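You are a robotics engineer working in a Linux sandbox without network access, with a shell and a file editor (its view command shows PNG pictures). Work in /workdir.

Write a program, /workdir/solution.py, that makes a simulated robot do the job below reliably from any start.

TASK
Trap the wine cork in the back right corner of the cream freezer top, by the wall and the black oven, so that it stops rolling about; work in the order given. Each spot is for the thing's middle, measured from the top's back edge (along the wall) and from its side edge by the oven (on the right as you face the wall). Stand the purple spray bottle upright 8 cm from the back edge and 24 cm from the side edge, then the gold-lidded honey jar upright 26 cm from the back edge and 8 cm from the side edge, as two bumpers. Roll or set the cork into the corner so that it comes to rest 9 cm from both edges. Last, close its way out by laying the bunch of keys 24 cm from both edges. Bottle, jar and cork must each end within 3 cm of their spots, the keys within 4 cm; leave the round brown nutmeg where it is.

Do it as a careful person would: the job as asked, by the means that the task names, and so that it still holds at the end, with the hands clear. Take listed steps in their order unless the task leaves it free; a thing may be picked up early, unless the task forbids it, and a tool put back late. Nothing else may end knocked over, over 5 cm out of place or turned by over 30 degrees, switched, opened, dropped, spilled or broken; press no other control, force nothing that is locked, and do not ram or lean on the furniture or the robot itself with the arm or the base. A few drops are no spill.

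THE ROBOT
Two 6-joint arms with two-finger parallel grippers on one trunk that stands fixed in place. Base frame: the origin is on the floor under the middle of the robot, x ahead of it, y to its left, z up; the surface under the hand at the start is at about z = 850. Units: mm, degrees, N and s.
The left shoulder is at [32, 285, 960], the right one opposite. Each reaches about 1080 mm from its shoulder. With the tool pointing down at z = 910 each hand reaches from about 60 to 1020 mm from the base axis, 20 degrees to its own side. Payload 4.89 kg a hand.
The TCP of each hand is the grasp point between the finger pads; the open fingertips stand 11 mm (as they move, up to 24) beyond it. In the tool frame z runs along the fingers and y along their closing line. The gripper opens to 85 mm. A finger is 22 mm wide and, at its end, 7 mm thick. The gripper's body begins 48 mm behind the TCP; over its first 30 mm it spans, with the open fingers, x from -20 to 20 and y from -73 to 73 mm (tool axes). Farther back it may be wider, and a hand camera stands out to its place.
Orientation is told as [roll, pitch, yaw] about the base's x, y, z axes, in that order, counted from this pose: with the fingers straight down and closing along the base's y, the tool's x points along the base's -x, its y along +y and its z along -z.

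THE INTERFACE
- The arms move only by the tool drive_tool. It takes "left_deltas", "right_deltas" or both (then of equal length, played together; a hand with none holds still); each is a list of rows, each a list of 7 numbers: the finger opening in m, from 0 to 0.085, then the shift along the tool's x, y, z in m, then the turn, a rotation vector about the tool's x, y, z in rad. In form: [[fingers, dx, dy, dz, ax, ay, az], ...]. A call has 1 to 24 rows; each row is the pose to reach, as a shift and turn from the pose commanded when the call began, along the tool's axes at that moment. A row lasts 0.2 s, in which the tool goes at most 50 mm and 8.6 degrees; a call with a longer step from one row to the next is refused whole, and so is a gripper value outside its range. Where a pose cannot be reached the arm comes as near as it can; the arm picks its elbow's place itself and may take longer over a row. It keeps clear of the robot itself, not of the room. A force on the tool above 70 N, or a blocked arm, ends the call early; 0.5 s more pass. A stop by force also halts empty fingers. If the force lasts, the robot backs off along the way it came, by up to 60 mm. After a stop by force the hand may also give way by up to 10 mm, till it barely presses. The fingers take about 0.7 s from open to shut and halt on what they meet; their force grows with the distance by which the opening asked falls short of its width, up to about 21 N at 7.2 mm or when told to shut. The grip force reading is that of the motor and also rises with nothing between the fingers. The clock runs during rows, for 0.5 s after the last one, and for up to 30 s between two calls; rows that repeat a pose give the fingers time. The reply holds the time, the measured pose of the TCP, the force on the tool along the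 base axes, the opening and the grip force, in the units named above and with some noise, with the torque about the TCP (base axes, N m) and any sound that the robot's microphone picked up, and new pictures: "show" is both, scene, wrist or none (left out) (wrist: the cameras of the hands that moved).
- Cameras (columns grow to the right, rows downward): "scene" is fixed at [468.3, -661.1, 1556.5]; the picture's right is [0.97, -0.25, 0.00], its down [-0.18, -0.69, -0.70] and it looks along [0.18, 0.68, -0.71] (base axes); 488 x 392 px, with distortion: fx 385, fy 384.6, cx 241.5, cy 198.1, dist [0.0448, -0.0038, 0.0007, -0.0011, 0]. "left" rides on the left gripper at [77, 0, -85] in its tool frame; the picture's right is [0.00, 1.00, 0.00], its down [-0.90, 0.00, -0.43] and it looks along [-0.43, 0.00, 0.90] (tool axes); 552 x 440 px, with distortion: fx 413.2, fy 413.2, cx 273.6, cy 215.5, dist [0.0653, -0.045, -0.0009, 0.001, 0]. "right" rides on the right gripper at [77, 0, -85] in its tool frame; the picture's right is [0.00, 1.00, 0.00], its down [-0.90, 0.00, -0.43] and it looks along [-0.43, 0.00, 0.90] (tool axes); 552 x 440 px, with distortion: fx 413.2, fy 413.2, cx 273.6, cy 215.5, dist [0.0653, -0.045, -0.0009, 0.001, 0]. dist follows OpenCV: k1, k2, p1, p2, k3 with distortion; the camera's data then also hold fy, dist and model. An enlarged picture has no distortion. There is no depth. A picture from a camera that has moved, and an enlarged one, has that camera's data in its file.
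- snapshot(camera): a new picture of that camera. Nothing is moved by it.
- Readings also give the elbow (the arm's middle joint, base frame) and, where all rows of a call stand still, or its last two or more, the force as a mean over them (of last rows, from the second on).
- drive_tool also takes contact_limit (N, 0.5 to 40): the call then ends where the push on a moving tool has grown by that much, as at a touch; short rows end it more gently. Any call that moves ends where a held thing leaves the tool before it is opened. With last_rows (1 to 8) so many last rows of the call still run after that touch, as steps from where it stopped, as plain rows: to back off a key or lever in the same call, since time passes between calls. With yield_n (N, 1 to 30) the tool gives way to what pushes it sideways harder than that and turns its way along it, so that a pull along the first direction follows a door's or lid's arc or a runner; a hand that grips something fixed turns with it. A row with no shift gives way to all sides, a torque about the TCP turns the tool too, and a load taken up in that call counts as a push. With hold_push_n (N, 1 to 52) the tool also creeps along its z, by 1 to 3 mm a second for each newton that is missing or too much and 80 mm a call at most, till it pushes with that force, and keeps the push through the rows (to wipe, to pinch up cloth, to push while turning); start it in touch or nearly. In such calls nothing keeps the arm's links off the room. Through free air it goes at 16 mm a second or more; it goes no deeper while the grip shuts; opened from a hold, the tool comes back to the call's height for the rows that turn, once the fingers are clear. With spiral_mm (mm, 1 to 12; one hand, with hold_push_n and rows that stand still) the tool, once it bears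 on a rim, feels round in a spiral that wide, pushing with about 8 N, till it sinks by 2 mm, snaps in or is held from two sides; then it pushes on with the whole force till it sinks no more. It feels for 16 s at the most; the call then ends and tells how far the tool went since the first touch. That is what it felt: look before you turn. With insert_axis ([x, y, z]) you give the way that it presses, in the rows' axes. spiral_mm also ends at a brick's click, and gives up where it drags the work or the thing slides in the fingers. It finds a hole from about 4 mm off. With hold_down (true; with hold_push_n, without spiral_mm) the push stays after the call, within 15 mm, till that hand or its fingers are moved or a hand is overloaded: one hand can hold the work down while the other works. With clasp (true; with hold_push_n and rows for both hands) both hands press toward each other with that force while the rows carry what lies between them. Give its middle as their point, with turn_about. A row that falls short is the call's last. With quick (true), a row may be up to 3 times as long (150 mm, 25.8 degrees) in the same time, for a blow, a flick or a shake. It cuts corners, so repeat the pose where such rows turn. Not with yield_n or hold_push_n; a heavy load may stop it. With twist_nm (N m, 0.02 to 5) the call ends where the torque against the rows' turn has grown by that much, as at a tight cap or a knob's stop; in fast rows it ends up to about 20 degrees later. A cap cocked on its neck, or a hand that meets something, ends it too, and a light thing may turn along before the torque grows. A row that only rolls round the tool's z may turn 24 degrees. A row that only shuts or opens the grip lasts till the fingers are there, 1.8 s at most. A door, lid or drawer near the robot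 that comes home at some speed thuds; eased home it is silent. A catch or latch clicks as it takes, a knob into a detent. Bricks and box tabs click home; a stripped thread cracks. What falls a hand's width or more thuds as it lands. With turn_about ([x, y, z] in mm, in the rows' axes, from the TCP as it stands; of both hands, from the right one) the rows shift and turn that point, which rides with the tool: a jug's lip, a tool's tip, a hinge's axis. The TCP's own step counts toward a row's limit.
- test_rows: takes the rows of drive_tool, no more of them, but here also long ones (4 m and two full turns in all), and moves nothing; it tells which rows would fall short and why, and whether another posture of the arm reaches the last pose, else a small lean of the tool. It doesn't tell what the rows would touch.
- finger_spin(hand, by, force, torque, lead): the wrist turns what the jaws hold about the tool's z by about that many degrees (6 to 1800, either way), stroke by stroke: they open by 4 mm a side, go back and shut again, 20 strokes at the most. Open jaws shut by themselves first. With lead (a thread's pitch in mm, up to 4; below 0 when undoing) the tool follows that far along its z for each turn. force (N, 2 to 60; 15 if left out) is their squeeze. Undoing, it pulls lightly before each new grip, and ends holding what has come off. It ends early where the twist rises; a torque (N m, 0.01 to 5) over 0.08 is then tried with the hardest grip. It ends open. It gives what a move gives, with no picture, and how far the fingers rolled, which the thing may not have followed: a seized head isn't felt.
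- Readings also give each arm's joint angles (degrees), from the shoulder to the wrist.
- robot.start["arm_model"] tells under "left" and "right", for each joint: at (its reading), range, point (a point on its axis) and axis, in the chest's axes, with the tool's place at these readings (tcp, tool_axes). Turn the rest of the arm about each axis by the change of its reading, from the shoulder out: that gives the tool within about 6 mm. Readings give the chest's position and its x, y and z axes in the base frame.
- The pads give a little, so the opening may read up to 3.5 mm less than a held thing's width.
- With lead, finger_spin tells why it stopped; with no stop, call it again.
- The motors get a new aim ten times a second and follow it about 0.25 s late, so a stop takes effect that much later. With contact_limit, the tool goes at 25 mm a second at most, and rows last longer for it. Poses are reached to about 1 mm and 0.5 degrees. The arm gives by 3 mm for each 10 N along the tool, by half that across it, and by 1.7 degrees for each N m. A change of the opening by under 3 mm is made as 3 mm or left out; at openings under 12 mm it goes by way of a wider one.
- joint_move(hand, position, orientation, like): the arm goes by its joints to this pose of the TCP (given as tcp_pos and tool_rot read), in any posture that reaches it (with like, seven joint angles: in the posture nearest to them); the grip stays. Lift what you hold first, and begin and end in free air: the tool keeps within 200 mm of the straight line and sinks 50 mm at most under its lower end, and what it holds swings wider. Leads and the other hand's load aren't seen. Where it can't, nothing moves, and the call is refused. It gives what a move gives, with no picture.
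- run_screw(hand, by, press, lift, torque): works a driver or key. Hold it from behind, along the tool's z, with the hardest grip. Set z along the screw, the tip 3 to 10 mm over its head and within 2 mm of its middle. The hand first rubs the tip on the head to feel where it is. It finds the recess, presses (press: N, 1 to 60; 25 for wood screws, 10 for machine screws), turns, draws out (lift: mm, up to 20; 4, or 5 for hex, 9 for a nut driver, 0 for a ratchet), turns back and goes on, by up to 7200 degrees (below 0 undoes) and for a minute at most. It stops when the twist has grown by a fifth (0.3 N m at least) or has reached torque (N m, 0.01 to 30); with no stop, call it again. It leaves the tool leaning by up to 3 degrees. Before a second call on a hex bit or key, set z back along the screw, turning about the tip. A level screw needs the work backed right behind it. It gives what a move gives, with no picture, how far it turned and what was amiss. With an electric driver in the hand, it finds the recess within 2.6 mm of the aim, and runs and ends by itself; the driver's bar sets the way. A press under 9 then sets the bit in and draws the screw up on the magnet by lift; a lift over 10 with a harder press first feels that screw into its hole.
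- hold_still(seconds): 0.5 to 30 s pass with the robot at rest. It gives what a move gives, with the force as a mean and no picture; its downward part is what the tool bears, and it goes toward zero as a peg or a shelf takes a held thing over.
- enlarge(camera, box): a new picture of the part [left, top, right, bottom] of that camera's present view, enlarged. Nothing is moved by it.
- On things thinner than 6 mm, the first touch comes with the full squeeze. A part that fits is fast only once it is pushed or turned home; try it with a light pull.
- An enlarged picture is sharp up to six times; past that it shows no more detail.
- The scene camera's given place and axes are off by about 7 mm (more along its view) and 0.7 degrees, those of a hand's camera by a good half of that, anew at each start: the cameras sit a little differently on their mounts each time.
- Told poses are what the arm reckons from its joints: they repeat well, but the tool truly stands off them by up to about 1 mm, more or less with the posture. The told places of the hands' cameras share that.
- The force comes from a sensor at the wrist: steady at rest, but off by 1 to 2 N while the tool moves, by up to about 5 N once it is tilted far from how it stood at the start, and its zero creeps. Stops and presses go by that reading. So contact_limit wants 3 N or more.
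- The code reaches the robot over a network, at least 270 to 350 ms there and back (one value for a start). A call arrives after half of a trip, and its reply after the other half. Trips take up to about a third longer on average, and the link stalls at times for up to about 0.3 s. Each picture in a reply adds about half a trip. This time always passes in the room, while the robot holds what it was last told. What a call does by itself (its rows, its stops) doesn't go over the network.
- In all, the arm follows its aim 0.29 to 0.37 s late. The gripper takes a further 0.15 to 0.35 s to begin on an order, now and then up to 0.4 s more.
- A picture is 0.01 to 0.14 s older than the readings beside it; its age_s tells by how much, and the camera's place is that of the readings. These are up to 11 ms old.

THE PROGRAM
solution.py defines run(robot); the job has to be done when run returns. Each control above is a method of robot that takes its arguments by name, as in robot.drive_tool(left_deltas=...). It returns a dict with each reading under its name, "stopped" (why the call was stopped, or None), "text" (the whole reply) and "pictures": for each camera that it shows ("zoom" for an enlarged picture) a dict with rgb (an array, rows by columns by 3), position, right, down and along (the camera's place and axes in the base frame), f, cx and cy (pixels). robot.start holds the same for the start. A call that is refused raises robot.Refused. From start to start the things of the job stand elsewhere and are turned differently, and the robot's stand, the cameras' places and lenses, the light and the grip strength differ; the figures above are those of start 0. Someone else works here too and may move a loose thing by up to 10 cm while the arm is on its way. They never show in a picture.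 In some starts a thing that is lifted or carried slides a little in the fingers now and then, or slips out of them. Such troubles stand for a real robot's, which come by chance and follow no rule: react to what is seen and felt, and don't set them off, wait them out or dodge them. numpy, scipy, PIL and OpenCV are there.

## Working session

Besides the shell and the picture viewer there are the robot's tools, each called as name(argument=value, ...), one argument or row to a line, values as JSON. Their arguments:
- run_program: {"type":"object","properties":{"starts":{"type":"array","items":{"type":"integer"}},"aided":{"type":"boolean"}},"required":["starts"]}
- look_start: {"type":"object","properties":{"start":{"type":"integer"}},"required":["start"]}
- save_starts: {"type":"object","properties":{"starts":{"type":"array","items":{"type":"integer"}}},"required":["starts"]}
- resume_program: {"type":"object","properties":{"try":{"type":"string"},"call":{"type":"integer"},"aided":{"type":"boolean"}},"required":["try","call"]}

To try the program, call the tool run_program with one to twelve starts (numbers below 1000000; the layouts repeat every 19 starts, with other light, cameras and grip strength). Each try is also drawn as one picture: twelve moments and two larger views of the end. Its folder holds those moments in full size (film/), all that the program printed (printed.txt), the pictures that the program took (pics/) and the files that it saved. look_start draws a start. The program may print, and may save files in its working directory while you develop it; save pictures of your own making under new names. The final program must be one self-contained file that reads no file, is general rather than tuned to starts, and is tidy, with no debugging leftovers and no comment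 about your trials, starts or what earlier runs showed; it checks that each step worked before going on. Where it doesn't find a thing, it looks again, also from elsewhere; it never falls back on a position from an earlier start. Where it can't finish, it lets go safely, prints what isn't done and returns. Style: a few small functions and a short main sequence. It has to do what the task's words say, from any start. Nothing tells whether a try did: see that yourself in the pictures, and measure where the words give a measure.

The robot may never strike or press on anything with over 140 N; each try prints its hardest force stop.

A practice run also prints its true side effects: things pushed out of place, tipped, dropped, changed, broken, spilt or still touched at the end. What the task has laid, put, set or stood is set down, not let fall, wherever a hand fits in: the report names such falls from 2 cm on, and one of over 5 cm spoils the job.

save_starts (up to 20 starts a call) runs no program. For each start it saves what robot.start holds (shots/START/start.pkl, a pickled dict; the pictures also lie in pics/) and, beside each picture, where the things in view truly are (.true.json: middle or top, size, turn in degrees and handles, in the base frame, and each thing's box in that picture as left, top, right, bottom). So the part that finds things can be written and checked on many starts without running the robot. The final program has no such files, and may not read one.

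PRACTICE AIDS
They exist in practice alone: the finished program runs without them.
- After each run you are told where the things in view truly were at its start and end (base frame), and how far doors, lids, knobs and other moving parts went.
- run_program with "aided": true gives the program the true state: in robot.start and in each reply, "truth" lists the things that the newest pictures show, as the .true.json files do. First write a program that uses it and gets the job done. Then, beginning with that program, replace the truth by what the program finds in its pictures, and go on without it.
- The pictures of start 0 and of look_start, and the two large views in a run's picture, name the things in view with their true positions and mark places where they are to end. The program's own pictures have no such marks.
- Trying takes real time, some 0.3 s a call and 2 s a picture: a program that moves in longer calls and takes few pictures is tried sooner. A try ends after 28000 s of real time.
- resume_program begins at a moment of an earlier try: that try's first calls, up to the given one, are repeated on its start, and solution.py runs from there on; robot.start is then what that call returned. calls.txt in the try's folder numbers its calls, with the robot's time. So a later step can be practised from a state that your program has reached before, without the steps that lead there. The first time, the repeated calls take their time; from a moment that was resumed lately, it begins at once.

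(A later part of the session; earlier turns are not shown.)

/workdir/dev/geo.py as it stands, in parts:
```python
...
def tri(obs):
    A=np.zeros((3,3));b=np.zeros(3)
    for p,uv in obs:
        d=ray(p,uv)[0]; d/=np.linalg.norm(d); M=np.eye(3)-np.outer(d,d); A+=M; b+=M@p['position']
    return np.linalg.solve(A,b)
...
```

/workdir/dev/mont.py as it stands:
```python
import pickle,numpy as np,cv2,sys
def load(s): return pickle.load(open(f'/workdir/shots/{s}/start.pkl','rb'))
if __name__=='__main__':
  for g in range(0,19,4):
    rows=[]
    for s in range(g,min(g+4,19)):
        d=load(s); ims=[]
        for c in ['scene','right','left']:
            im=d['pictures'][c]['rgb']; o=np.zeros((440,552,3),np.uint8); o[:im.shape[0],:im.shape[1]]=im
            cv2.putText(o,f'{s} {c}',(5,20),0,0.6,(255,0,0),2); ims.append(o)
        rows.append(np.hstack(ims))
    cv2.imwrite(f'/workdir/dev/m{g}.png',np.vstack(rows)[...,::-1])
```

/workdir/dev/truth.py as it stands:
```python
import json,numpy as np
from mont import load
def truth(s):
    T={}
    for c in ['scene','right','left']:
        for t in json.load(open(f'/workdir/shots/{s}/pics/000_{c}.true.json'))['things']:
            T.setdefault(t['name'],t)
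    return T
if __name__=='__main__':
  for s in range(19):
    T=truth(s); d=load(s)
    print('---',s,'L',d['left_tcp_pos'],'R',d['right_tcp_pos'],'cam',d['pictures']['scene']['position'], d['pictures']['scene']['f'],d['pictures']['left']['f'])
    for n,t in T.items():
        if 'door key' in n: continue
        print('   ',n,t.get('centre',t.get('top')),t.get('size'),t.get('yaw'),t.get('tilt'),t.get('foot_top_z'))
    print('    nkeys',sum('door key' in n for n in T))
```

View /workdir/dev/a.png

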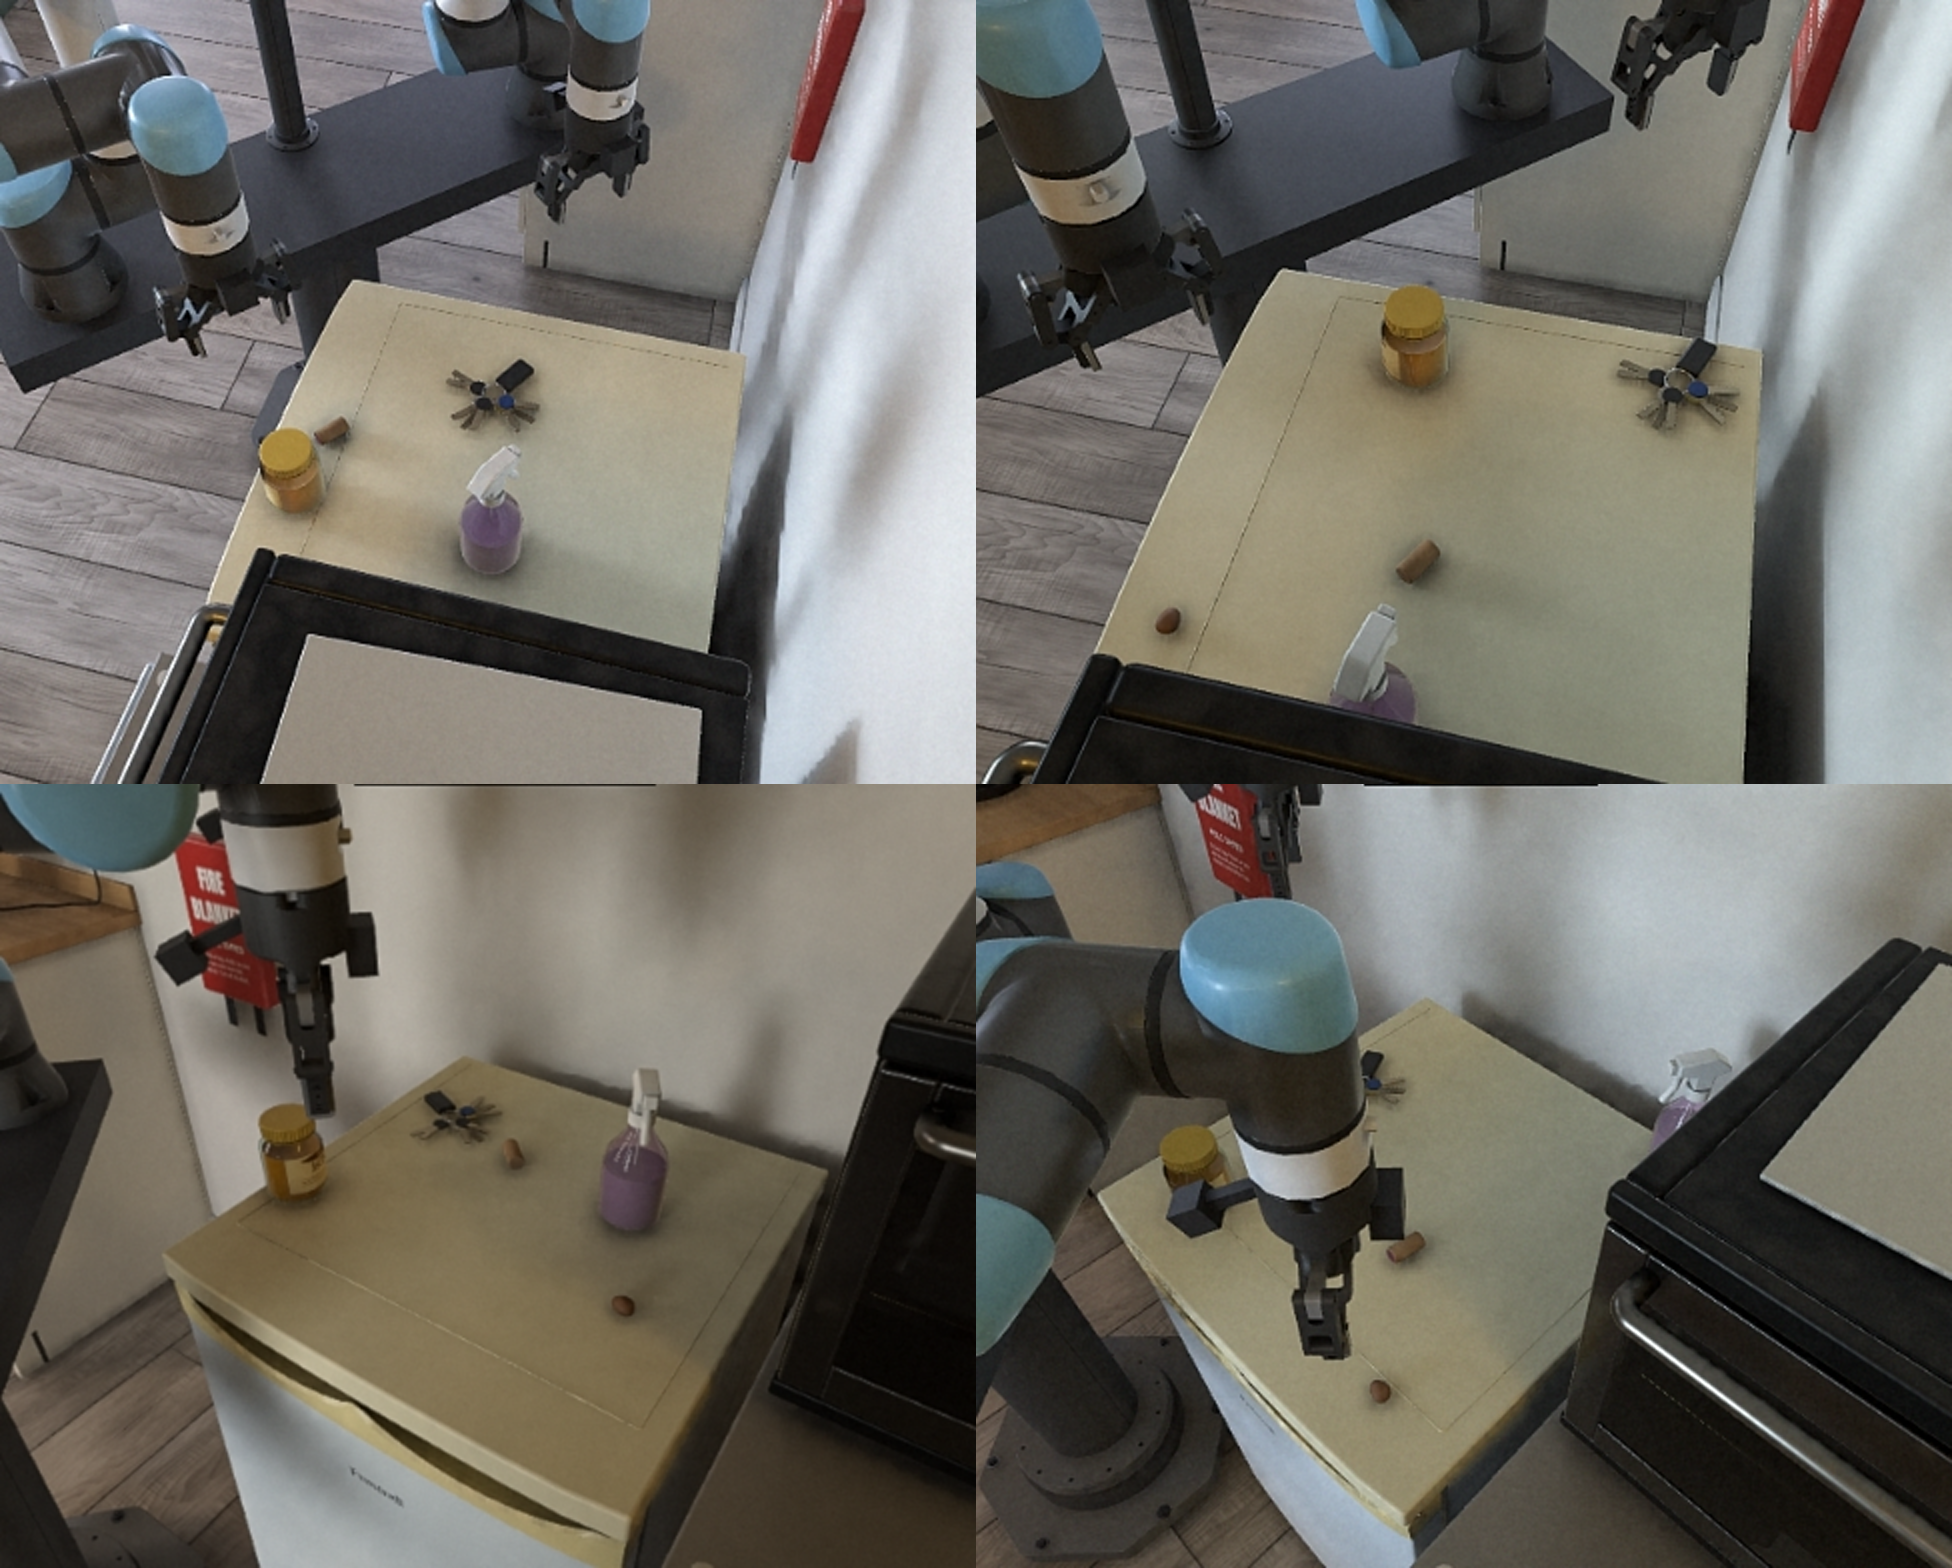

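```bash
cd /workdir/dev; python3 - <<'E'
from geo import *
from truth import *
s=.5**.5
def cam(i):
    p=dict(load(i)['pictures']['scene']); c=np.array(truth(i)['freezer top']['top'][:2])+[406.3,18]
    p['position']=p['position']-[*c,0]; return p
def uvz(X): return np.round([X[:2]@[s,s],X[:2]@[s,-s],X[2]])
a,b,c,d=cam(14),cam(6),cam(11),cam(7)
A=lambda x,y:(a,(x/2,y/2)); B=lambda x,y:(b,((x-976)/2,y/2)); C=lambda x,y:(c,(x/2,(y-784)/2)); D=lambda x,y:(d,((x-976)/2,(y-784)/2))
print('blanket near bottom outer',uvz(tri([A(791,158),B(1789,127),C(268,1008)])))
print('blanket near bottom wall',uvz(tri([A(812,163),B(1815,131),C(278,1003)])))
print('cab foot',uvz(tri([A(545,267),B(1503,270),C(45,1363)])))
print('cab/wall floor',uvz(tri([A(738,305),B(1708,308),C(210,1215)])))
print('oven front top',uvz(tri([A(260,549),B(1095,657),D(1612,1185),C(888,1018)])))
print('oven back top',uvz(tri([A(745,660),D(1897,940)])))
print('handle',uvz(tri([A(205,620),B(995,760),D(1625,1310),C(925,1135)])))
print('top front left',uvz(tri([A(352,281),B(1282,270),C(164,1251),D(1098,1192)])))
print('top back left',uvz(tri([A(745,354),B(1761,351),C(466,1057),D(1426,998)])))
for i in (0,5,13):
    m=load(i)['arm_model']
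    for h in m:
        P=np.array(m[h]['point']); Ax=np.array(m[h]['axis']); a=Ax[1]
        fl=lambda v:np.linalg.norm(v-(v@a)*a)
        print(h,fl(P[3]-P[1]),fl(P[4]-P[3]),np.linalg.norm(P[5]-P[4]),(np.array(m[h]['tcp'])-P[0])@a,(P[6]-P[5])@Ax[5],(np.array(m[h]['tcp'])-P[5])@np.array(m[h]['tool_axes'])[2])
E
```

```text
blanket near bottom outer [   19. -1001.   806.]
blanket near bottom wall [   55. -1010.   799.]
cab foot [ -438. -1386.    17.]
cab/wall floor [   25. -1289.   145.]
oven front top [-416.   62. 1221.]
oven back top [ -23.   61. 1213.]
handle [-457.  109. 1174.]
top front left [-573. -531.  860.]
top back left [ -15. -534.  857.]
left 424.99316660142034 392.028683315841 127.0645898745988 -134.35588 100.08216 242.05786
right 424.994250168419 391.9736790759165 127.01594388107343 134.2356 -100.07197999999995 242.0129
left 424.97242233271135 391.9049618739829 127.03751414444474 -134.17678 100.01661000000007 242.03439999999998
right 425.0102520669795 391.96863335347837 127.02444646602477 134.06529 -99.94987 242.06421999999998
left 424.979875782796 391.99495937785264 127.076984540868 -134.13572 99.95279999999997 242.11257999999998
right 424.9836352666484 391.97986909191786 127.02161233427951 134.12482 -100.05887999999997 242.02238
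```

```bash
cd /workdir; cat > dev/p0_head.py <<'E'
"""Trap the cork in the back right corner of the freezer top with a bottle, a jar and keys.

Lengths are in mm, angles in degrees. A tool pose is [x, y, z, yaw, tilt]: the closing line of
the fingers is always level, and the tilt is a turn about it. A thing's place is [x, y, yaw].
"""
from dataclasses import dataclass
from itertools import product

import cv2
import numpy as np
from scipy.optimize import least_squares, minimize
from scipy.sparse.csgraph import dijkstra
from scipy.spatial.transform import Rotation

TOP_Z = 850.0
TOP_SIZE = np.array([590.0, 550.0])     # depth and width of the freezer top
WALL_GAP = 35.0                         # from the top's back edge to the wall
OVEN = (-480.0, 55.0, 1230.0)           # its front, near side and height, from the top's corner
OPEN = 85.0
CARRY_HEIGHT = 28.0
STAND_OFF = 90.0

# Spots: distance from the back edge, distance from the side edge, tolerance.
SPOTS = {"bottle": (80, 240, 30), "jar": (260, 80, 30), "cork": (90, 90, 30), "keys": (240, 240, 40)}
# Upright cylinders (radius, height) that enclose the things.
BULK = {"bottle": (42, 187), "jar": (37, 100), "cork": (23, 21), "keys": (66, 12), "nutmeg": (13, 17)}


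class Trouble(Exception):
    """A step did not work as planned."""


def heading(yaw):
    yaw = np.radians(yaw)
    return np.stack([np.cos(yaw), np.sin(yaw)], -1)


def wrap(angle, period=360.0):
    return (angle + period / 2) % period - period / 2


def norm(v):
    return np.linalg.norm(v, axis=-1)


def tool_axes(poses):
    """The tool's x, y and z axes, as matrix rows, at each pose."""
    yaw, tilt = np.radians(poses[..., 3]), np.radians(poses[..., 4])
    c, s, ct, st = np.cos(yaw), np.sin(yaw), np.cos(tilt), np.sin(tilt)
    rows = [[-c * ct, -s * ct, -st], [-s, c, 0 * c], [c * st, s * st, -ct]]
    return np.stack([np.stack(row, -1) for row in rows], -2)


def backed_off(poses, distance):
    """The poses drawn back along the fingers."""
    poses = np.array(poses, float)
    poses[..., :3] -= distance * tool_axes(poses)[..., 2, :]
    return poses


def raised(pose, height):
    return pose + np.array([0, 0, height, 0, 0])


def finger_tip(opening):
    """How far the fingertips stand beyond the TCP."""
    return np.sqrt(57.0 ** 2 - (opening / 2 - 5) ** 2) - 33


@dataclass
class Top:
    """The freezer top: its back right corner and the direction toward the wall."""
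    corner: np.ndarray
    yaw: float

    def axes(self):
        return heading([self.yaw, self.yaw - 90])

    def to_base(self, uv):
        return self.corner + np.asarray(uv) @ self.axes()

    def to_top(self, xy):
        return (xy - self.corner) @ self.axes().T

E
cat > dev/p2_arm.py <<'E'

# ---------------------------------------------------------------- the arms

def hand_balls(opening):
    """Balls (x, y, z, radius in the tool frame) that enclose the fingers, and the rest of the hand."""
    tip, half = finger_tip(opening), opening / 2
    fingers = [(x, s * (half + 6.5), tip - z, 6.5) for x, s, z in product((-5, 5), (-1, 1), (5, 15, 25, 35))]
    body = [(0, s * y, z, 17) for s in (-1, 1) for y, z in ((half + 16, tip - 48), (56, -70), (55, -90))]
    body += [(0, y, -72, 24) for y in (-25, 0, 25)] + [(0, 0, z, 42) for z in (-120, -155, -190, -225, -262)]
    body += [(81, 0, -102, 22), (55, 0, -118, 10), (-42, 0, -107, 26)]
    return np.array(fingers), np.array(body)


class Arm:
    """One arm: its reach and shape, and its moves."""

    def __init__(self, robot, side):
        self.robot, self.side, self.opening = robot, side, OPEN
        self.mirror = 1 if side == "right" else -1
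        self.mount_error = np.zeros(6)
        model = robot.start["arm_model"][side]
        joints, across, tcp = np.array(model["point"]), np.array(model["axis"][1]), np.array(model["tcp"])
        self.base = joints[0] + robot.start["chest position"]
        self.upper, self.fore = (norm(np.cross(joints[a] - joints[b], across)) for a, b in ((3, 1), (4, 3)))
        self.offset = (tcp - joints[0]) @ across
        self.wrist = norm(np.cross(tcp - joints[5], model["tool_axes"][2]))
        self.length = (tcp - joints[5]) @ model["tool_axes"][2]
        self.home = np.array([400, -330 * self.mirror, 1210, 0, 0], float)
        self.pose = np.zeros(5)
        self.read(robot.start)

    def read(self, reply):
        turn = Rotation.from_euler("xyz", reply[self.side + "_tool_rot"], degrees=True)
        self.axes = (turn.as_matrix() * [-1, 1, -1]).T
        yaw = np.degrees(np.arctan2(-self.axes[1, 0], self.axes[1, 1]))
        tilt = -np.degrees(np.arcsin(self.axes[0, 2]))
        self.pose = np.array([*reply[self.side + "_tcp_pos"], self.pose[3] + wrap(yaw - self.pose[3]), tilt])
        self.width = reply[self.side + "_grip_width"]

    def links(self, poses):
        """Whether each pose is reached with room to spare, and points along the forearm and wrist."""
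        x, y, z = np.moveaxis(tool_axes(poses), -2, 0)
        centre = poses[:, :3] - self.length * z
        flat = (centre - self.base)[:, :2]
        swing = np.arctan2(flat[:, 1], flat[:, 0]) - np.arcsin(np.clip(self.offset / norm(flat), -1, 1))
        out = np.stack([np.cos(swing), np.sin(swing), 0 * swing], -1)
        across = np.cross([0, 0, 1], out)
        link = np.cross(z, across)
        square = norm(link)
        link /= square[:, None]
        knuckle = centre - self.wrist * link
        far, high = ((knuckle - self.base) * out).sum(-1), knuckle[:, 2] - self.base[2]
        span = np.hypot(far, high)
        bend = np.clip((self.upper ** 2 + span ** 2 - self.fore ** 2) / (2 * self.upper * span), -1, 1)
        rise = (np.arctan2(high, far) + np.arccos(bend))[:, None]
        elbow = self.base + self.upper * (np.cos(rise) * out + np.sin(rise) * [0, 0, 1])
        end = knuckle - self.offset * across
        roll = np.degrees(np.arctan2((link * y).sum(-1), -(link * x).sum(-1)))
        ok = (span < self.upper + self.fore - 8) & (far > 260) & (square > 0.5) & (link * out).sum(-1).__gt__(0.3)
        ok &= (np.abs(roll) < 168) & (np.abs(np.degrees(swing) - poses[:, 3] - roll) < 90)
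        points = [elbow + t * (end - elbow) for t in (0.3, 0.5, 0.65, 0.8, 0.9)]
        points += [end + t * (knuckle - end) for t in (-0.1, 0.15, 0.4, 0.7)]
        points += [knuckle + t * (centre - knuckle) for t in (-0.1, 0.3, 0.7, 1.1)]
        return ok, np.stack(points, 1)

    def drive(self, way, step=40.0, **options):
        """Go through the poses, easing in and out; returns why it was stopped, or None."""
        way = np.array([self.pose, *way])
        legs = np.diff(way, axis=0)
        rows = np.maximum(norm(legs[:, :3]) / step, norm(legs[:, 3:]) / min(7.0, step / 4))
        marks = np.concatenate([[0], np.cumsum(rows + 1e-6)])
        count = int(np.ceil(marks[-1]))
        times = np.cumsum([0.3, 0.7] + [1.0] * (count - 1) + [0.7, 0.3] if step > 10 else [1.0] * count)
        poses = np.stack([np.interp(times / times[-1] * marks[-1], marks, c) for c in way.T], -1)
        for chunk in np.array_split(poses, -(-len(poses) // 24)):
            shifts = (chunk[:, :3] - self.pose[:3]) @ self.axes.T / 1000
            turns = Rotation.from_matrix(self.axes @ tool_axes(chunk).transpose(0, 2, 1)).as_rotvec()
            stopped = self.send(np.hstack([shifts, turns]), **options)
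            if stopped:
                return stopped
            if norm(self.pose[:3] - chunk[-1, :3]) > 10 or norm(self.pose[3:] - chunk[-1, 3:]) > 4:
                return "fell short"
        return None

    def send(self, deltas, **options):
        rows = [[self.opening / 1000, *map(float, row)] for row in deltas]
        reply = self.robot.drive_tool(**{self.side + "_deltas": rows}, **options)
        self.read(reply)
        log(self.side, len(rows), np.round(self.pose, 1), 'w', self.width, 'ff', reply[self.side + '_finger_force'], 'F', reply[self.side + '_wrist_force'], 'T', reply[self.side + '_torque'], 'stop', reply['stopped'], 't', reply['time'])  # DEV
        return reply["stopped"]

    def go(self, way, step=40.0, **options):
        stopped = self.drive(way, step, **options)
        if stopped:
            raise Trouble(f"the {self.side} arm stopped: {stopped}")

    def grip(self, opening):
        self.opening = opening
        self.send(np.zeros((3, 6)))

E
cat > dev/p3_plan.py <<'E'

# ---------------------------------------------------------------- planning

class Room:
    """What one arm has to keep clear of, with a given opening and perhaps a load in its fingers."""

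    def __init__(self, world, arm, opening=OPEN, without=None, load=()):
        self.top, self.arm = world.top, arm
        self.things = [(place[:2], *BULK[name]) for name, place in world.places.items() if name != without]
        self.other = next(a for a in world.arms if a is not arm).home
        fingers, body = hand_balls(opening)
        self.balls = np.vstack([fingers, np.reshape(load, (-1, 4)), body])
        self.low = len(self.balls) - len(body)

    def clearance(self, poses):
        """The least gap to anything at each pose; far below zero where the arm does not reach."""
        ok, links = self.arm.links(poses)
        points = poses[ok, None, :3] + self.balls[:, :3] @ tool_axes(poses[ok])
        points = np.concatenate([points, links[ok]], 1)
        radii = np.concatenate([self.balls[:, 3], np.full(links.shape[1], 44.0)])
        x, y, z = np.moveaxis(points, -1, 0)
        u, v = np.moveaxis(self.top.to_top(points[..., :2]), -1, 0)
        gap = np.minimum(WALL_GAP - u, norm(np.maximum(np.stack([OVEN[0] - u, OVEN[1] - v, z - OVEN[2]], -1), 0)))
        gap[:, self.low:] = np.minimum(gap, z - TOP_Z)[:, self.low:]
        gap = np.minimum(gap, np.hypot(np.maximum(np.hypot(x - self.other[0], y - self.other[1]) - 130, 0),
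                                       np.maximum(self.other[2] - 40 - z, 0)))
        for (cx, cy), radius, height in self.things:
            gap = np.minimum(gap, np.hypot(np.maximum(np.hypot(x - cx, y - cy) - radius, 0),
                                           np.maximum(z - TOP_Z - height, 0)))
        result = np.full(len(poses), -1000.0)
        result[ok] = (gap - radii).min(1, initial=1000.0)
        return result

    def approach_clearance(self, poses):
        """The least gap on the way in along the fingers and straight up to the carrying height."""
        gap = self.clearance(poses)
        for along in [backed_off(poses, STAND_OFF * t) for t in (1, 0.66, 0.33)] + [raised(poses, CARRY_HEIGHT)]:
            free = gap > 0
            gap[free] = np.minimum(gap[free], self.clearance(along[free]))
        return gap

    def route(self, start, end, vias, margin):
        """The shortest way over some of the via poses that keeps the margin, or None."""
        weights = np.array([1, 1, 1, 1.5, 3])
        nodes = np.vstack([start, end, vias[self.clearance(vias) > margin][:80]])
        own = np.minimum(self.clearance(nodes) - 2, margin)
        cost = norm((nodes[:, None] - nodes) * weights) + 60
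        checked = set()
        while True:
            length, before = dijkstra(cost, indices=1, return_predecessors=True)
            if np.isinf(length[0]):
                return None
            path = [0]
            while path[-1] != 1:
                path.append(before[path[-1]])
            for a, b in zip(path, path[1:]):
                if (a, b) not in checked:
                    checked.add((a, b))
                    line = np.linspace(nodes[a], nodes[b], int(cost[a, b] / 12))
                    ends = [own[n] + 0.15 * norm((line - nodes[n]) * weights) for n in (a, b)]
                    if (self.clearance(line) < np.minimum(np.minimum(*ends), margin)).any():
                        cost[a, b] = cost[b, a] = np.inf
                        break
            else:
                return nodes[path[1:]]

    def free_route(self, end):
        """A way for the empty hand."""
        start, rng = self.arm.pose, np.random.default_rng(0)
        vias = start + rng.random((600, 1)) * (end - start) + rng.uniform(-1, 1, (600, 5)) * [200, 200, 0, 30, 25]
        vias[:, 2] = rng.uniform(TOP_Z + 120, TOP_Z + 420, len(vias))
        for margin in (45, 25, 10):
            way = self.route(start, end, vias, margin)
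            if way is not None:
                return way
        raise Trouble(f"no free way for the {self.arm.side} arm")

    def carry_route(self, start, end, height):
        """A way for a load at a height over the top, round the other things, or None."""
        start, end, rng = raised(start, height), raised(end, height), np.random.default_rng(0)
        vias = start + rng.random((1500, 1)) * (end - start)
        vias[:, :2] = self.top.to_base(rng.uniform(70 - TOP_SIZE, [-50, -50], (len(vias), 2)))
        vias[:, 3] += rng.uniform(-50, 50, len(vias))
        for margin in (25, 12):
            way = self.route(start, end, vias, margin)
            if way is not None:
                return np.vstack([start, way])
        return None


@dataclass
class Grip:
    """A way to take a thing."""
    yaws: list          # of the tool, from the thing's own yaw
    tilts: list
    point: tuple        # where the thing is held: ahead of its middle, and above the top
    pad: tuple          # where that point lies in the tool frame
    width: float
    opening: float
    rolls: bool = False  # whether the thing may be turned about the closing line
    penalty: float = 0.0
    skew: float = 0.0   # how far the closing fingers turn the thing

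    def poses(self, middle, yaws, tilts, turn):
        """Tool poses for the thing with its middle there and its own yaw at tool yaw + turn."""
        poses = np.array([[0, 0, TOP_Z + self.point[1], yaw, tilt] for yaw, tilt in product(yaws, tilts)], float)
        poses[:, :2] = middle + self.point[0] * heading(poses[:, 3] + turn)
        axes = tool_axes(poses)
        poses[:, :3] -= self.pad @ axes
        lowest = poses[:, 2] + finger_tip(self.width) * axes[:, 2, 2] - 11 * np.abs(axes[:, 0, 2])
        poses[:, 2] += np.maximum(TOP_Z + 2 - lowest, 0)
        return poses


ANY_TILT = list(range(-55, 56, 5))
GRIPS = {
    "bottle": [Grip([skew, skew + 180], ANY_TILT, (0, 170), (0, 0, 0), 22, OPEN if skew else 70,
                    penalty=3 * abs(skew), skew=skew) for skew in (0, -15, 15, -30, 30)],
    "jar": [Grip(list(range(0, 360, 15)), list(range(-35, 36, 5)), (0, 88), (0, 0, 0), 68, OPEN)],
    "cork": [Grip([-90, 90], ANY_TILT, (0, 10.5), (3, 0, 13.5), 42, 66, rolls=True),
             Grip([0, 180], ANY_TILT, (0, 10.5), (0, 0, 15), 21, 44, penalty=60)],
    "keys": [Grip([0, 180], list(range(-15, 16, 5)), (26, 6), (0, 0, 19.5), 26, 50)],
}


@dataclass
class Plan:
    arm: Arm
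    grip: Grip
    pick: np.ndarray
    carry: np.ndarray
    put: np.ndarray


def load_balls(name, place, pose):
    """Balls, in the tool frame, that enclose a thing held at that pose."""
    radius, height = BULK[name]
    if name == "keys":
        balls = [[*(place[:2] + (radius - 18) * heading(a)), TOP_Z + 12, 18] for a in range(0, 360, 30)]
    else:
        balls = [[*place[:2], TOP_Z + z, radius + 2] for z in np.arange(10, height - 5, 25)]
    balls = np.array(balls)
    balls[:, :3] = (balls[:, :3] - pose[:3]) @ tool_axes(pose).T
    return balls


def awkwardness(poses, gap):
    """A cost for leaning, for a far turn of the wrist and for little room."""
    return np.abs(poses[:, 4]) + 0.1 * np.abs(poses[:, 3]) + 3 * np.maximum(30 - gap, 0)


def pairings(world, arm, name, grip, goal):
    """(cost, pick pose, put pose) for the workable ways of moving a thing with this arm and grip."""
    place, room, found = world.places[name], Room(world, arm, grip.opening, name), []
    for offset in grip.yaws:
        turn, yaw = grip.skew - offset, wrap(place[2] + offset)
        if name == "jar" and found_puts.get(id(room)) is not None:
            pass
    return found
E
python3 - <<'E'
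s=open('/workdir/dev/p3_plan.py').read()
s=s[:s.index('def pairings')]
s+='''def workable(room, poses):
    """Those of the poses that the hand can get in and out of, with their costs."""
    gap = room.approach_clearance(poses)
    return poses[gap > 5], awkwardness(poses, gap)[gap > 5]


def pairings(world, arm, name, grip, goal):
    """(cost, pick pose, put pose) for the ways of moving a thing with this arm and grip."""
    place, room = world.places[name], Room(world, arm, grip.opening, name)
    turns = [-offset for offset in grip.yaws] if grip.point[0] else [0]
    for turn in turns:
        offsets = [-turn] if grip.point[0] else grip.yaws
        yaws = [wrap(place[2] + offset) + lap for offset in offsets for lap in (-360, 0, 360)]
        picks, pick_cost = workable(room, grip.poses(place[:2], yaws, grip.tilts, turn))
        puts, put_cost = workable(room, grip.poses(goal, range(-195, 196, 10), grip.tilts, turn))
        for pick, cost in zip(picks, pick_cost):
            fits = (puts[:, 4] == pick[4]) | grip.rolls
            costs = cost + put_cost[fits] + 0.15 * norm(puts[fits, 3:] - pick[3:]) + grip.penalty
            yield from ((costs[i], pick, puts[fits][i]) for i in np.argsort(costs)[:4])


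def plan_move(world, name, goal, arms):
    """The handiest way to bring a thing to the goal, carrying it low; None if there is none."""
    options = [(cost, arm, grip, pick, put) for arm in arms for grip in GRIPS[name]
               for cost, pick, put in pairings(world, arm, name, grip, goal)]
    options.sort(key=lambda option: option[0])
    for cost, arm, grip, pick, put in options[:4] + options[4::max(1, len(options) // 8)]:
        room = Room(world, arm, grip.width, name, load_balls(name, world.places[name], pick))
        carry = room.carry_route(pick, put, CARRY_HEIGHT)
        if carry is not None:
            log('plan', name, arm.side, 'cost', round(cost), 'grip', GRIPS[name].index(grip), np.round(pick), np.round(put), 'vias', len(carry) - 2, 'of', len(options))  # DEV
            return Plan(arm, grip, pick, carry, put)
    return None


def viewpoint(world, arm, target, distance):
    """The pose from which this arm's camera sees the target most nearly from above, and its cost."""
    poses = np.array([[*target, yaw, tilt] for yaw in range(-195, 196, 15) for tilt in range(-50, 21, 5)], float)
    axes = tool_axes(poses)
    poses[:, :3] -= (CAMERA_AT + distance * CAMERA_ALONG) @ axes
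    slant = np.degrees(np.arccos(np.clip(-(CAMERA_ALONG @ axes)[:, 2], -1, 1)))
    cost = slant + 0.06 * np.abs(poses[:, 3] - arm.pose[3]) + 0.1 * np.abs(poses[:, 4])
    cost[Room(world, arm).clearance(poses) < 35] = np.inf
    return poses[np.argmin(cost)], cost.min()

'''
open('/workdir/dev/p3_plan.py','w').write(s)
s=open('/workdir/dev/p0_head.py').read()
s=s.replace('STAND_OFF = 90.0\n','STAND_OFF = 90.0\nCAMERA_AT = np.array([77.0, 0.0, -85.0])\nCAMERA_ALONG = np.array([-0.43, 0.0, 0.903])\n')
s=s.replace('class Trouble','def log(*a):  # DEV\n    print(*a)  # DEV\n\n\nclass Trouble')
open('/workdir/dev/p0_head.py','w').write(s)
E
cat > dev/tplan.py <<'E'
import sys,time,types
from truth import *
exec(open('p0_head.py').read()+open('p2_arm.py').read()+open('p3_plan.py').read())
def true_places(T):
    P={}
    b=T['spray bottle']; P['bottle']=np.array([*(b['centre'][:2]+2.5*heading(b['yaw'])),b['yaw']+180])
    P['jar']=np.array([*T['honey jar']['centre'][:2],0]); c=T['cork']; P['cork']=np.array([*c['centre'][:2],c['yaw']+90])
    k=T['key bunch']; P['keys']=np.array([*(k['centre'][:2]+9*heading(k['yaw'])),k['yaw']+180]); P['nutmeg']=np.array([*T['nutmeg']['centre'][:2],0])
    return P
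if __name__=='__main__':
  for s in range(19):
    T=truth(s); robot=types.SimpleNamespace(start=load(s))
    w=types.SimpleNamespace(top=Top(np.array(T['freezer top']['top'][:2])+[406.3,18],45.),places=true_places(T),arms=[Arm(robot,'left'),Arm(robot,'right')])
    print('--',s)
    for a in w.arms: a.pose=a.home
    for n,(u,v,_) in SPOTS.items():
        t=time.time(); g=w.top.to_base([-u,-v]); p=plan_move(w,n,g,w.arms)
        if p is None: print('NO PLAN',n)
        else:
            vp=viewpoint(w,p.arm,[*w.places[n][:2],TOP_Z+BULK[n][1]],230)
            r=Room(w,p.arm,p.grip.opening,n)
            print('      gaps',np.round(r.approach_clearance(np.array([p.pick,p.put]))),'view',np.round(vp[0]),round(vp[1]) if vp[1]<1e9 else 'NOVIEW','t',round(time.time()-t,1))
        w.places[n]=np.array([*g,0])
E
cd dev; python3 tplan.py 2>&1 | cut -c1-200
```

```text
-- 0
plan bottle right cost 51 grip 0 [ 832. -197. 1020.  -38.   20.] [ 841.   92. 1020.    5.   20.] vias 0 of 467
      gaps [67. 74.] view [ 816. -169. 1157.  120.  -25.] 10 t 0.2
plan jar right cost 9 grip 0 [ 553. -182.  938.    0.    0.] [ 827. -148.  938.   -5.    0.] vias 2 of 1604
      gaps [109.  27.] view [ 585. -182. 1070.    0.  -25.] 2 t 0.3
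plan cork right cost 52 grip 0 [ 695. -106.  874.    2.    0.] [ 935.  -25.  876. -145.  -15.] vias 0 of 281
      gaps [38. 34.] view [ 724. -106.  991.    0.  -25.] 2 t 0.3
plan keys left cost 71 grip 0 [757. 192. 876.  81.   5.] [734.   2. 876.  75.   5.] vias 1 of 24
      gaps [15. 37.] view [731. 191. 982. 135. -25.] 11 t 0.1
-- 1
plan bottle left cost 33 grip 0 [ 767.   89. 1020.  -26.   10.] [ 841.   92. 1020.   25.   10.] vias 0 of 549
      gaps [62. 31.] view [ 751.   61. 1157. -120.  -25.] 10 t 0.1
plan jar right cost 8 grip 0 [ 442. -149.  938.    0.    0.] [ 827. -148.  938.   -5.    0.] vias 0 of 1604
      gaps [109.  28.] view [ 474. -149. 1070.    0.  -25.] 2 t 0.1
plan cork right cost 101 grip 0 [ 563. -304.  874.  -79.    0.] [ 935.  -25.  876. -145.  -15.] vias 1 of 270
      gaps [12. 34.] view [ 594. -301.  991.    0.  -25.] 2 t 0.2
plan keys left cost 16 grip 0 [684. 179. 876.  78.   0.] [735.   4. 876.  75.   0.] vias 1 of 88
      gaps [36. 36.] view [686. 122. 982. -75. -25.] 7 t 0.1
-- 2
plan bottle left cost 38 grip 0 [ 755.   13. 1020.   36.   15.] [ 877.   57. 1020.   15.   15.] vias 0 of 558
      gaps [147.  40.] view [ 747.   43. 1157.  105.  -25.] 9 t 0.1
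plan jar right cost 1 grip 0 [542. -77. 938.   0.   0.] [ 863. -183.  938.   -5.    0.] vias 1 of 1516
      gaps [96. 36.] view [ 574.  -77. 1070.    0.  -25.] 2 t 0.1
plan cork right cost 54 grip 0 [ 648. -134.  874. -150.    0.] [ 970.  -60.  876. -145.  -20.] vias 1 of 291
      gaps [38. 30.] view [ 683. -132.  991.    0.  -25.] 2 t 0.2
plan keys left cost 14 grip 0 [649. 238. 876.  70.   0.] [775. -32. 876.  65.   0.] vias 0 of 72
      gaps [36. 31.] view [663. 191. 982. -45. -25.] 5 t 0.1
-- 3
plan bottle right cost 66 grip 0 [ 948.    2. 1020.   31.   30.] [ 841.   92. 1020.   25.   30.] vias 0 of 212
      gaps [55. 85.] view [ 911.  -19. 1154. -150.  -30.] 16 t 0.1
plan jar right cost 8 grip 0 [545.  15. 938.   0.   0.] [ 827. -148.  938.   -5.    0.] vias 0 of 2008
      gaps [109.  28.] view [ 577.   15. 1070.    0.  -25.] 2 t 0.1
plan cork right cost 48 grip 0 [ 596. -356.  874.  -62.    0.] [ 935.  -25.  876. -145.  -15.] vias 1 of 259
      gaps [38. 34.] view [ 626. -345.  991.   15.  -25.] 3 t 0.3
plan keys left cost 14 grip 0 [727. 152. 876. -67.   0.] [717.   3. 876. -65.   0.] vias 1 of 72
      gaps [31. 36.] view [722. 155. 982. 120. -25.] 10 t 0.1
-- 4
plan bottle right cost 204 grip 3 [ 972.  -76. 1020.   23.   40.] [ 877.  127. 1020.   15.   40.] vias 0 of 23
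      gaps [20. 78.] view [ 929.  -76. 1154.  180.  -30.] 18 t 0.1
plan jar right cost 11 grip 0 [419. -82. 938.   0.   5.] [ 863. -113.  938.   -5.    5.] vias 0 of 1638
      gaps [109.  37.] view [ 451.  -82. 1070.    0.  -25.] 2 t 0.1
plan cork right cost 76 grip 0 [584.  -5. 874.  62.   0.] [972.  13. 876.  15.  30.] vias 0 of 338
      gaps [38. 20.] view [615.  -8. 991.   0. -25.] 2 t 0.2
plan keys left cost 18 grip 0 [563. 209. 876.  89.   0.] [766.  40. 876.  85.   0.] vias 0 of 88
      gaps [36. 36.] view [595. 183. 982.   0. -25.] 2 t 0.1
-- 5
plan bottle right cost 181 grip 3 [ 973.  -15. 1020.   53.   40.] [ 912.   92. 1020.   45.   40.] vias 0 of 32
      gaps [ 38. 102.] view [ 936.  -53. 1150. -135.  -35.] 21 t 0.1
plan jar right cost 11 grip 0 [ 585. -112.  938.    0.    5.] [ 898. -148.  938.    5.    5.] vias 0 of 1318
      gaps [109.  43.] view [ 617. -112. 1070.    0.  -25.] 2 t 0.1
plan cork right cost 77 grip 0 [645.  66. 874.  42.   0.] [1006.  -22.  876.   15.   35.] vias 1 of 221
      gaps [38. 20.] view [674.  56. 991. -15. -25.] 3 t 0.2
plan keys left cost 17 grip 0 [772. 188. 876. -82.   0.] [792.   4. 876. -75.   0.] vias 1 of 56
      gaps [36. 36.] view [ 759.  134.  982. -120.  -25.] 10 t 0.1
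-- 6
plan bottle right cost 55 grip 0 [ 811. -216. 1020.  -56.   20.] [ 841.   92. 1020.    5.   20.] vias 0 of 431
      gaps [69. 74.] view [ 803. -185. 1157.  105.  -25.] 9 t 0.2
plan jar right cost 8 grip 0 [482.  20. 938.   0.   0.] [ 827. -148.  938.   -5.    0.] vias 1 of 1948
      gaps [109.  28.] view [ 514.   20. 1070.    0.  -25.] 2 t 0.1
plan cork right cost 53 grip 0 [ 696. -104.  874.   16.    0.] [938. -22. 876.  25.  20.] vias 1 of 239
      gaps [38. 21.] view [ 725. -105.  991.    0.  -25.] 2 t 0.3
plan keys left cost 14 grip 0 [641. 288. 876. -68.   0.] [717.   3. 876. -65.   0.] vias 0 of 64
      gaps [36. 36.] view [666. 236. 982. -60. -25.] 6 t 0.1
-- 7
plan bottle right cost 82 grip 0 [ 991.  -10. 1020.    9.   40.] [ 841.   92. 1020.    5.   40.] vias 0 of 112
      gaps [41. 74.] view [ 946.  -36. 1150. -150.  -35.] 22 t 0.1
plan jar right cost 9 grip 0 [407. -54. 938.   0.   0.] [ 827. -148.  938.   -5.    0.] vias 1 of 1808
      gaps [109.  28.] view [ 439.  -54. 1070.    0.  -25.] 2 t 0.1
plan cork right cost 49 grip 0 [ 655. -141.  874.  -53.    0.] [ 935.  -25.  876. -145.  -15.] vias 1 of 316
      gaps [38. 34.] view [ 685. -139.  991.    0.  -25.] 2 t 0.3
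plan keys left cost 15 grip 0 [590. 190. 876.  73.   0.] [739.   3. 876.  65.   0.] vias 0 of 104
      gaps [36. 31.] view [614. 165. 982.   0. -25.] 2 t 0.1
-- 8
plan bottle left cost 56 grip 0 [ 846.  -55. 1020.  -67.   20.] [ 841.   92. 1020.  -15.   20.] vias 0 of 326
      gaps [43. 35.] view [ 830.  -27. 1157.  120.  -25.] 10 t 0.1
plan jar right cost 9 grip 0 [ 617. -127.  938.    0.    0.] [ 827. -148.  938.   -5.    0.] vias 0 of 1720
      gaps [81. 28.] view [ 649. -127. 1070.    0.  -25.] 2 t 0.1
plan cork right cost 49 grip 0 [539. -41. 874. -42.   0.] [ 935.  -25.  876. -145.  -15.] vias 1 of 319
      gaps [38. 34.] view [569. -39. 991.   0. -25.] 2 t 0.3
plan keys left cost 17 grip 0 [508. 139. 876.  86.   0.] [730.   5. 876.  85.   0.] vias 0 of 96
      gaps [36. 36.] view [538. 113. 982.   0. -25.] 2 t 0.1
-- 9
plan bottle right cost 42 grip 0 [ 798.  -99. 1020.  -49.   15.] [ 841.   22. 1020.   -5.   15.] vias 0 of 600
      gaps [156.  64.] view [ 806. -130. 1157.  -75.  -25.] 7 t 0.2
plan jar right cost 1 grip 0 [ 392. -114.  938.    0.    0.] [ 827. -218.  938.   -5.    0.] vias 1 of 1348
      gaps [109.  42.] view [ 424. -114. 1070.    0.  -25.] 2 t 0.1
plan cork right cost 20 grip 0 [ 598. -180.  874.   45.    0.] [941. -91. 875.  25.  10.] vias 1 of 319
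      gaps [38. 31.] view [ 628. -182.  991.    0.  -25.] 2 t 0.2
plan keys left cost 17 grip 0 [643. 145. 876.  86.   0.] [730. -65. 876.  85.   0.] vias 0 of 104
      gaps [36. 36.] view [664.  96. 982. -45. -25.] 5 t 0.1
-- 10
plan bottle right cost 82 grip 0 [ 842. -186. 1020.   61.   35.] [ 912.   92. 1020.   55.   35.] vias 0 of 136
      gaps [50. 91.] view [ 842. -218. 1157.  -90.  -25.] 8 t 0.1
plan jar right cost 11 grip 0 [557.  81. 938.   0.   5.] [ 898. -148.  938.    5.    5.] vias 0 of 1168
      gaps [66. 43.] view [ 589.   81. 1070.    0.  -25.] 2 t 0.1
plan cork right cost 81 grip 0 [ 662. -251.  874.  -42.    0.] [1006.  -22.  876.   15.   35.] vias 1 of 190
      gaps [38. 20.] view [ 692. -249.  991.    0.  -25.] 2 t 0.2
plan keys left cost 18 grip 0 [623. 208. 876.  90.   0.] [801.   5. 876.  85.   0.] vias 0 of 96
      gaps [36. 36.] view [655. 182. 982.   0. -25.] 2 t 0.1
-- 11
plan bottle right cost 86 grip 0 [ 858.  -72. 1020.   75.   35.] [ 912.   92. 1020.   55.   35.] vias 0 of 192
      gaps [60. 91.] view [ 849. -102. 1157. -105.  -25.] 9 t 0.1
plan jar right cost 11 grip 0 [482.  52. 938.   0.   5.] [ 898. -148.  938.    5.    5.] vias 0 of 1234
      gaps [98. 43.] view [ 514.   52. 1070.    0.  -25.] 2 t 0.1
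plan cork right cost 73 grip 0 [753.  60. 874.  -2.   0.] [1006.  -22.  876.   15.   35.] vias 1 of 191
      gaps [35. 20.] view [766.  32. 991. -60. -25.] 6 t 0.2
plan keys left cost 15 grip 0 [679. 211. 876. -72.   0.] [788.   3. 876. -65.   0.] vias 0 of 80
      gaps [36. 36.] view [714. 170. 982. -30. -25.] 4 t 0.1
-- 12
plan bottle left cost 34 grip 0 [ 656. -124. 1020.  -32.   10.] [ 841.   92. 1020.   25.   10.] vias 0 of 845
      gaps [120.  31.] view [ 672.  -96. 1157.   60.  -25.] 6 t 0.2
plan jar right cost 9 grip 0 [465. -37. 938.   0.   0.] [ 827. -148.  938.   -5.    0.] vias 0 of 1936
      gaps [79. 28.] view [ 497.  -37. 1070.    0.  -25.] 2 t 0.1
plan cork right cost 47 grip 0 [ 400. -144.  874.  -84.    0.] [ 935.  -25.  876. -145.  -15.] vias 1 of 234
      gaps [38. 34.] view [ 432. -141.  991.    0.  -25.] 2 t 0.2
plan keys left cost 17 grip 0 [679. 201. 876. -82.   0.] [721.   4. 876. -75.   0.] vias 1 of 88
      gaps [36. 36.] view [698. 147. 982. -60. -25.] 6 t 0.1
-- 13
plan bottle left cost 27 grip 0 [ 679.  -49. 1020.   -2.   10.] [ 841.   92. 1020.   25.   10.] vias 0 of 619
      gaps [142.  31.] view [ 695.  -21. 1157.   60.  -25.] 6 t 0.2
plan jar right cost 9 grip 0 [502. -81. 938.   0.   0.] [ 827. -148.  938.   -5.    0.] vias 0 of 1824
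      gaps [78. 27.] view [ 534.  -81. 1070.    0.  -25.] 2 t 0.1
plan cork right cost 49 grip 0 [534.  43. 874. -49.   0.] [ 935.  -25.  876. -145.  -15.] vias 1 of 319
      gaps [38. 34.] view [564.  45. 991.   0. -25.] 2 t 0.4
plan keys left cost 15 grip 0 [572. 213. 876. -76.   0.] [721.   4. 876. -75.   0.] vias 0 of 88
      gaps [36. 36.] view [609. 180. 982. -15. -25.] 3 t 0.1
-- 14
plan bottle left cost 57 grip 0 [ 781. -130. 1020.  -72.   20.] [ 877.   57. 1020.  -15.   20.] vias 0 of 570
      gaps [119.  31.] view [ 772.  -99. 1157.  105.  -25.] 9 t 0.1
plan jar right cost 1 grip 0 [ 589. -296.  938.    0.    0.] [ 863. -183.  938.   -5.    0.] vias 0 of 1398
      gaps [64. 36.] view [ 621. -296. 1070.    0.  -25.] 2 t 0.1
plan cork right cost 53 grip 0 [ 537. -221.  874.    7.    0.] [974. -57. 876.  25.  20.] vias 1 of 175
      gaps [38. 21.] view [ 566. -221.  991.    0.  -25.] 2 t 0.4
plan keys left cost 15 grip 0 [577.  30. 876. -75.   0.] [757. -31. 876. -75.   0.] vias 0 of 112
      gaps [36. 36.] view [615.   5. 982.   0. -25.] 2 t 0.1
-- 15
plan bottle left cost 123 grip 2 [ 942.  -63. 1020.  -38.   35.] [ 841.   92. 1020.  -25.   35.] vias 0 of 124
      gaps [32. 41.] view [ 879.  -63. 1145. -180.  -40.] 29 t 0.1
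plan jar right cost 10 grip 0 [394.  15. 938.   0.   0.] [ 827. -148.  938.   -5.    0.] vias 1 of 1856
      gaps [109.  27.] view [ 426.   15. 1070.    0.  -25.] 2 t 0.1
plan cork right cost 47 grip 0 [679. -13. 874. -90.   0.] [ 935.  -25.  876. -145.  -15.] vias 1 of 335
      gaps [38. 33.] view [710. -18. 991. -15. -25.] 3 t 0.2
plan keys left cost 14 grip 0 [518. 180. 876. -70.   0.] [717.   3. 876. -65.   0.] vias 0 of 88
      gaps [36. 36.] view [559. 156. 982.   0. -25.] 2 t 0.1
-- 16
plan bottle right cost 96 grip 0 [ 974.  -24. 1020.   33.   35.] [ 877.  127. 1020.   25.   35.] vias 0 of 108
      gaps [24. 85.] view [ 937.  -61. 1150. -135.  -35.] 21 t 0.1
plan jar right cost 11 grip 0 [ 559. -149.  938.    0.    5.] [ 863. -113.  938.   -5.    5.] vias 1 of 1562
      gaps [109.  37.] view [ 591. -149. 1070.    0.  -25.] 2 t 0.1
plan cork right cost 67 grip 0 [ 711. -163.  874.   -2.    0.] [972.  13. 876.  15.  30.] vias 1 of 239
      gaps [38. 20.] view [ 736. -147.  991.   30.  -25.] 4 t 0.2
plan keys left cost 15 grip 0 [726. 227. 876.  75.   0.] [771.  39. 876.  75.   0.] vias 1 of 64
      gaps [36. 36.] view [720. 170. 982. -90. -25.] 8 t 0.1
-- 17
plan bottle left cost 48 grip 0 [ 741.    2. 1020.  -85.   10.] [ 841.   92. 1020.   25.   10.] vias 0 of 678
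      gaps [82. 31.] view [ 741.   34. 1157.   90.  -25.] 8 t 0.1
plan jar right cost 9 grip 0 [347. -30. 938.   0.   0.] [ 827. -148.  938.   -5.    0.] vias 0 of 1768
      gaps [109.  28.] view [ 379.  -30. 1070.    0.  -25.] 2 t 0.1
plan cork right cost 47 grip 0 [ 420. -181.  874.  -86.    0.] [ 935.  -25.  876. -145.  -15.] vias 1 of 224
      gaps [38. 34.] view [ 452. -178.  991.    0.  -25.] 2 t 0.2
plan keys left cost 20 grip 0 [708. 207. 876.  89.   0.] [730.   5. 876.  85.   0.] vias 1 of 64
      gaps [29. 36.] view [ 692.  153.  982. -120.  -25.] 10 t 0.1
-- 18
plan bottle left cost 34 grip 0 [ 771.   68. 1020.   65.   10.] [ 841.   92. 1020.   35.   10.] vias 0 of 628
      gaps [87. 32.] view [ 755.   41. 1157. -120.  -25.] 10 t 0.1
plan jar right cost 9 grip 0 [ 523. -156.  938.    0.    0.] [ 827. -148.  938.   -5.    0.] vias 2 of 1660
      gaps [109.  28.] view [ 555. -156. 1070.    0.  -25.] 2 t 0.2
plan cork right cost 70 grip 0 [ 745. -167.  876. -148.  -20.] [ 935.  -25.  876. -145.  -15.] vias 2 of 149
      gaps [28. 34.] view [ 743. -194.  991. -105.  -25.] 9 t 0.3
plan keys left cost 16 grip 0 [587. 251. 876. -81.   0.] [721.   4. 876. -75.   0.] vias 0 of 88
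      gaps [36. 36.] view [619. 209. 982. -30. -25.] 4 t 0.1
```

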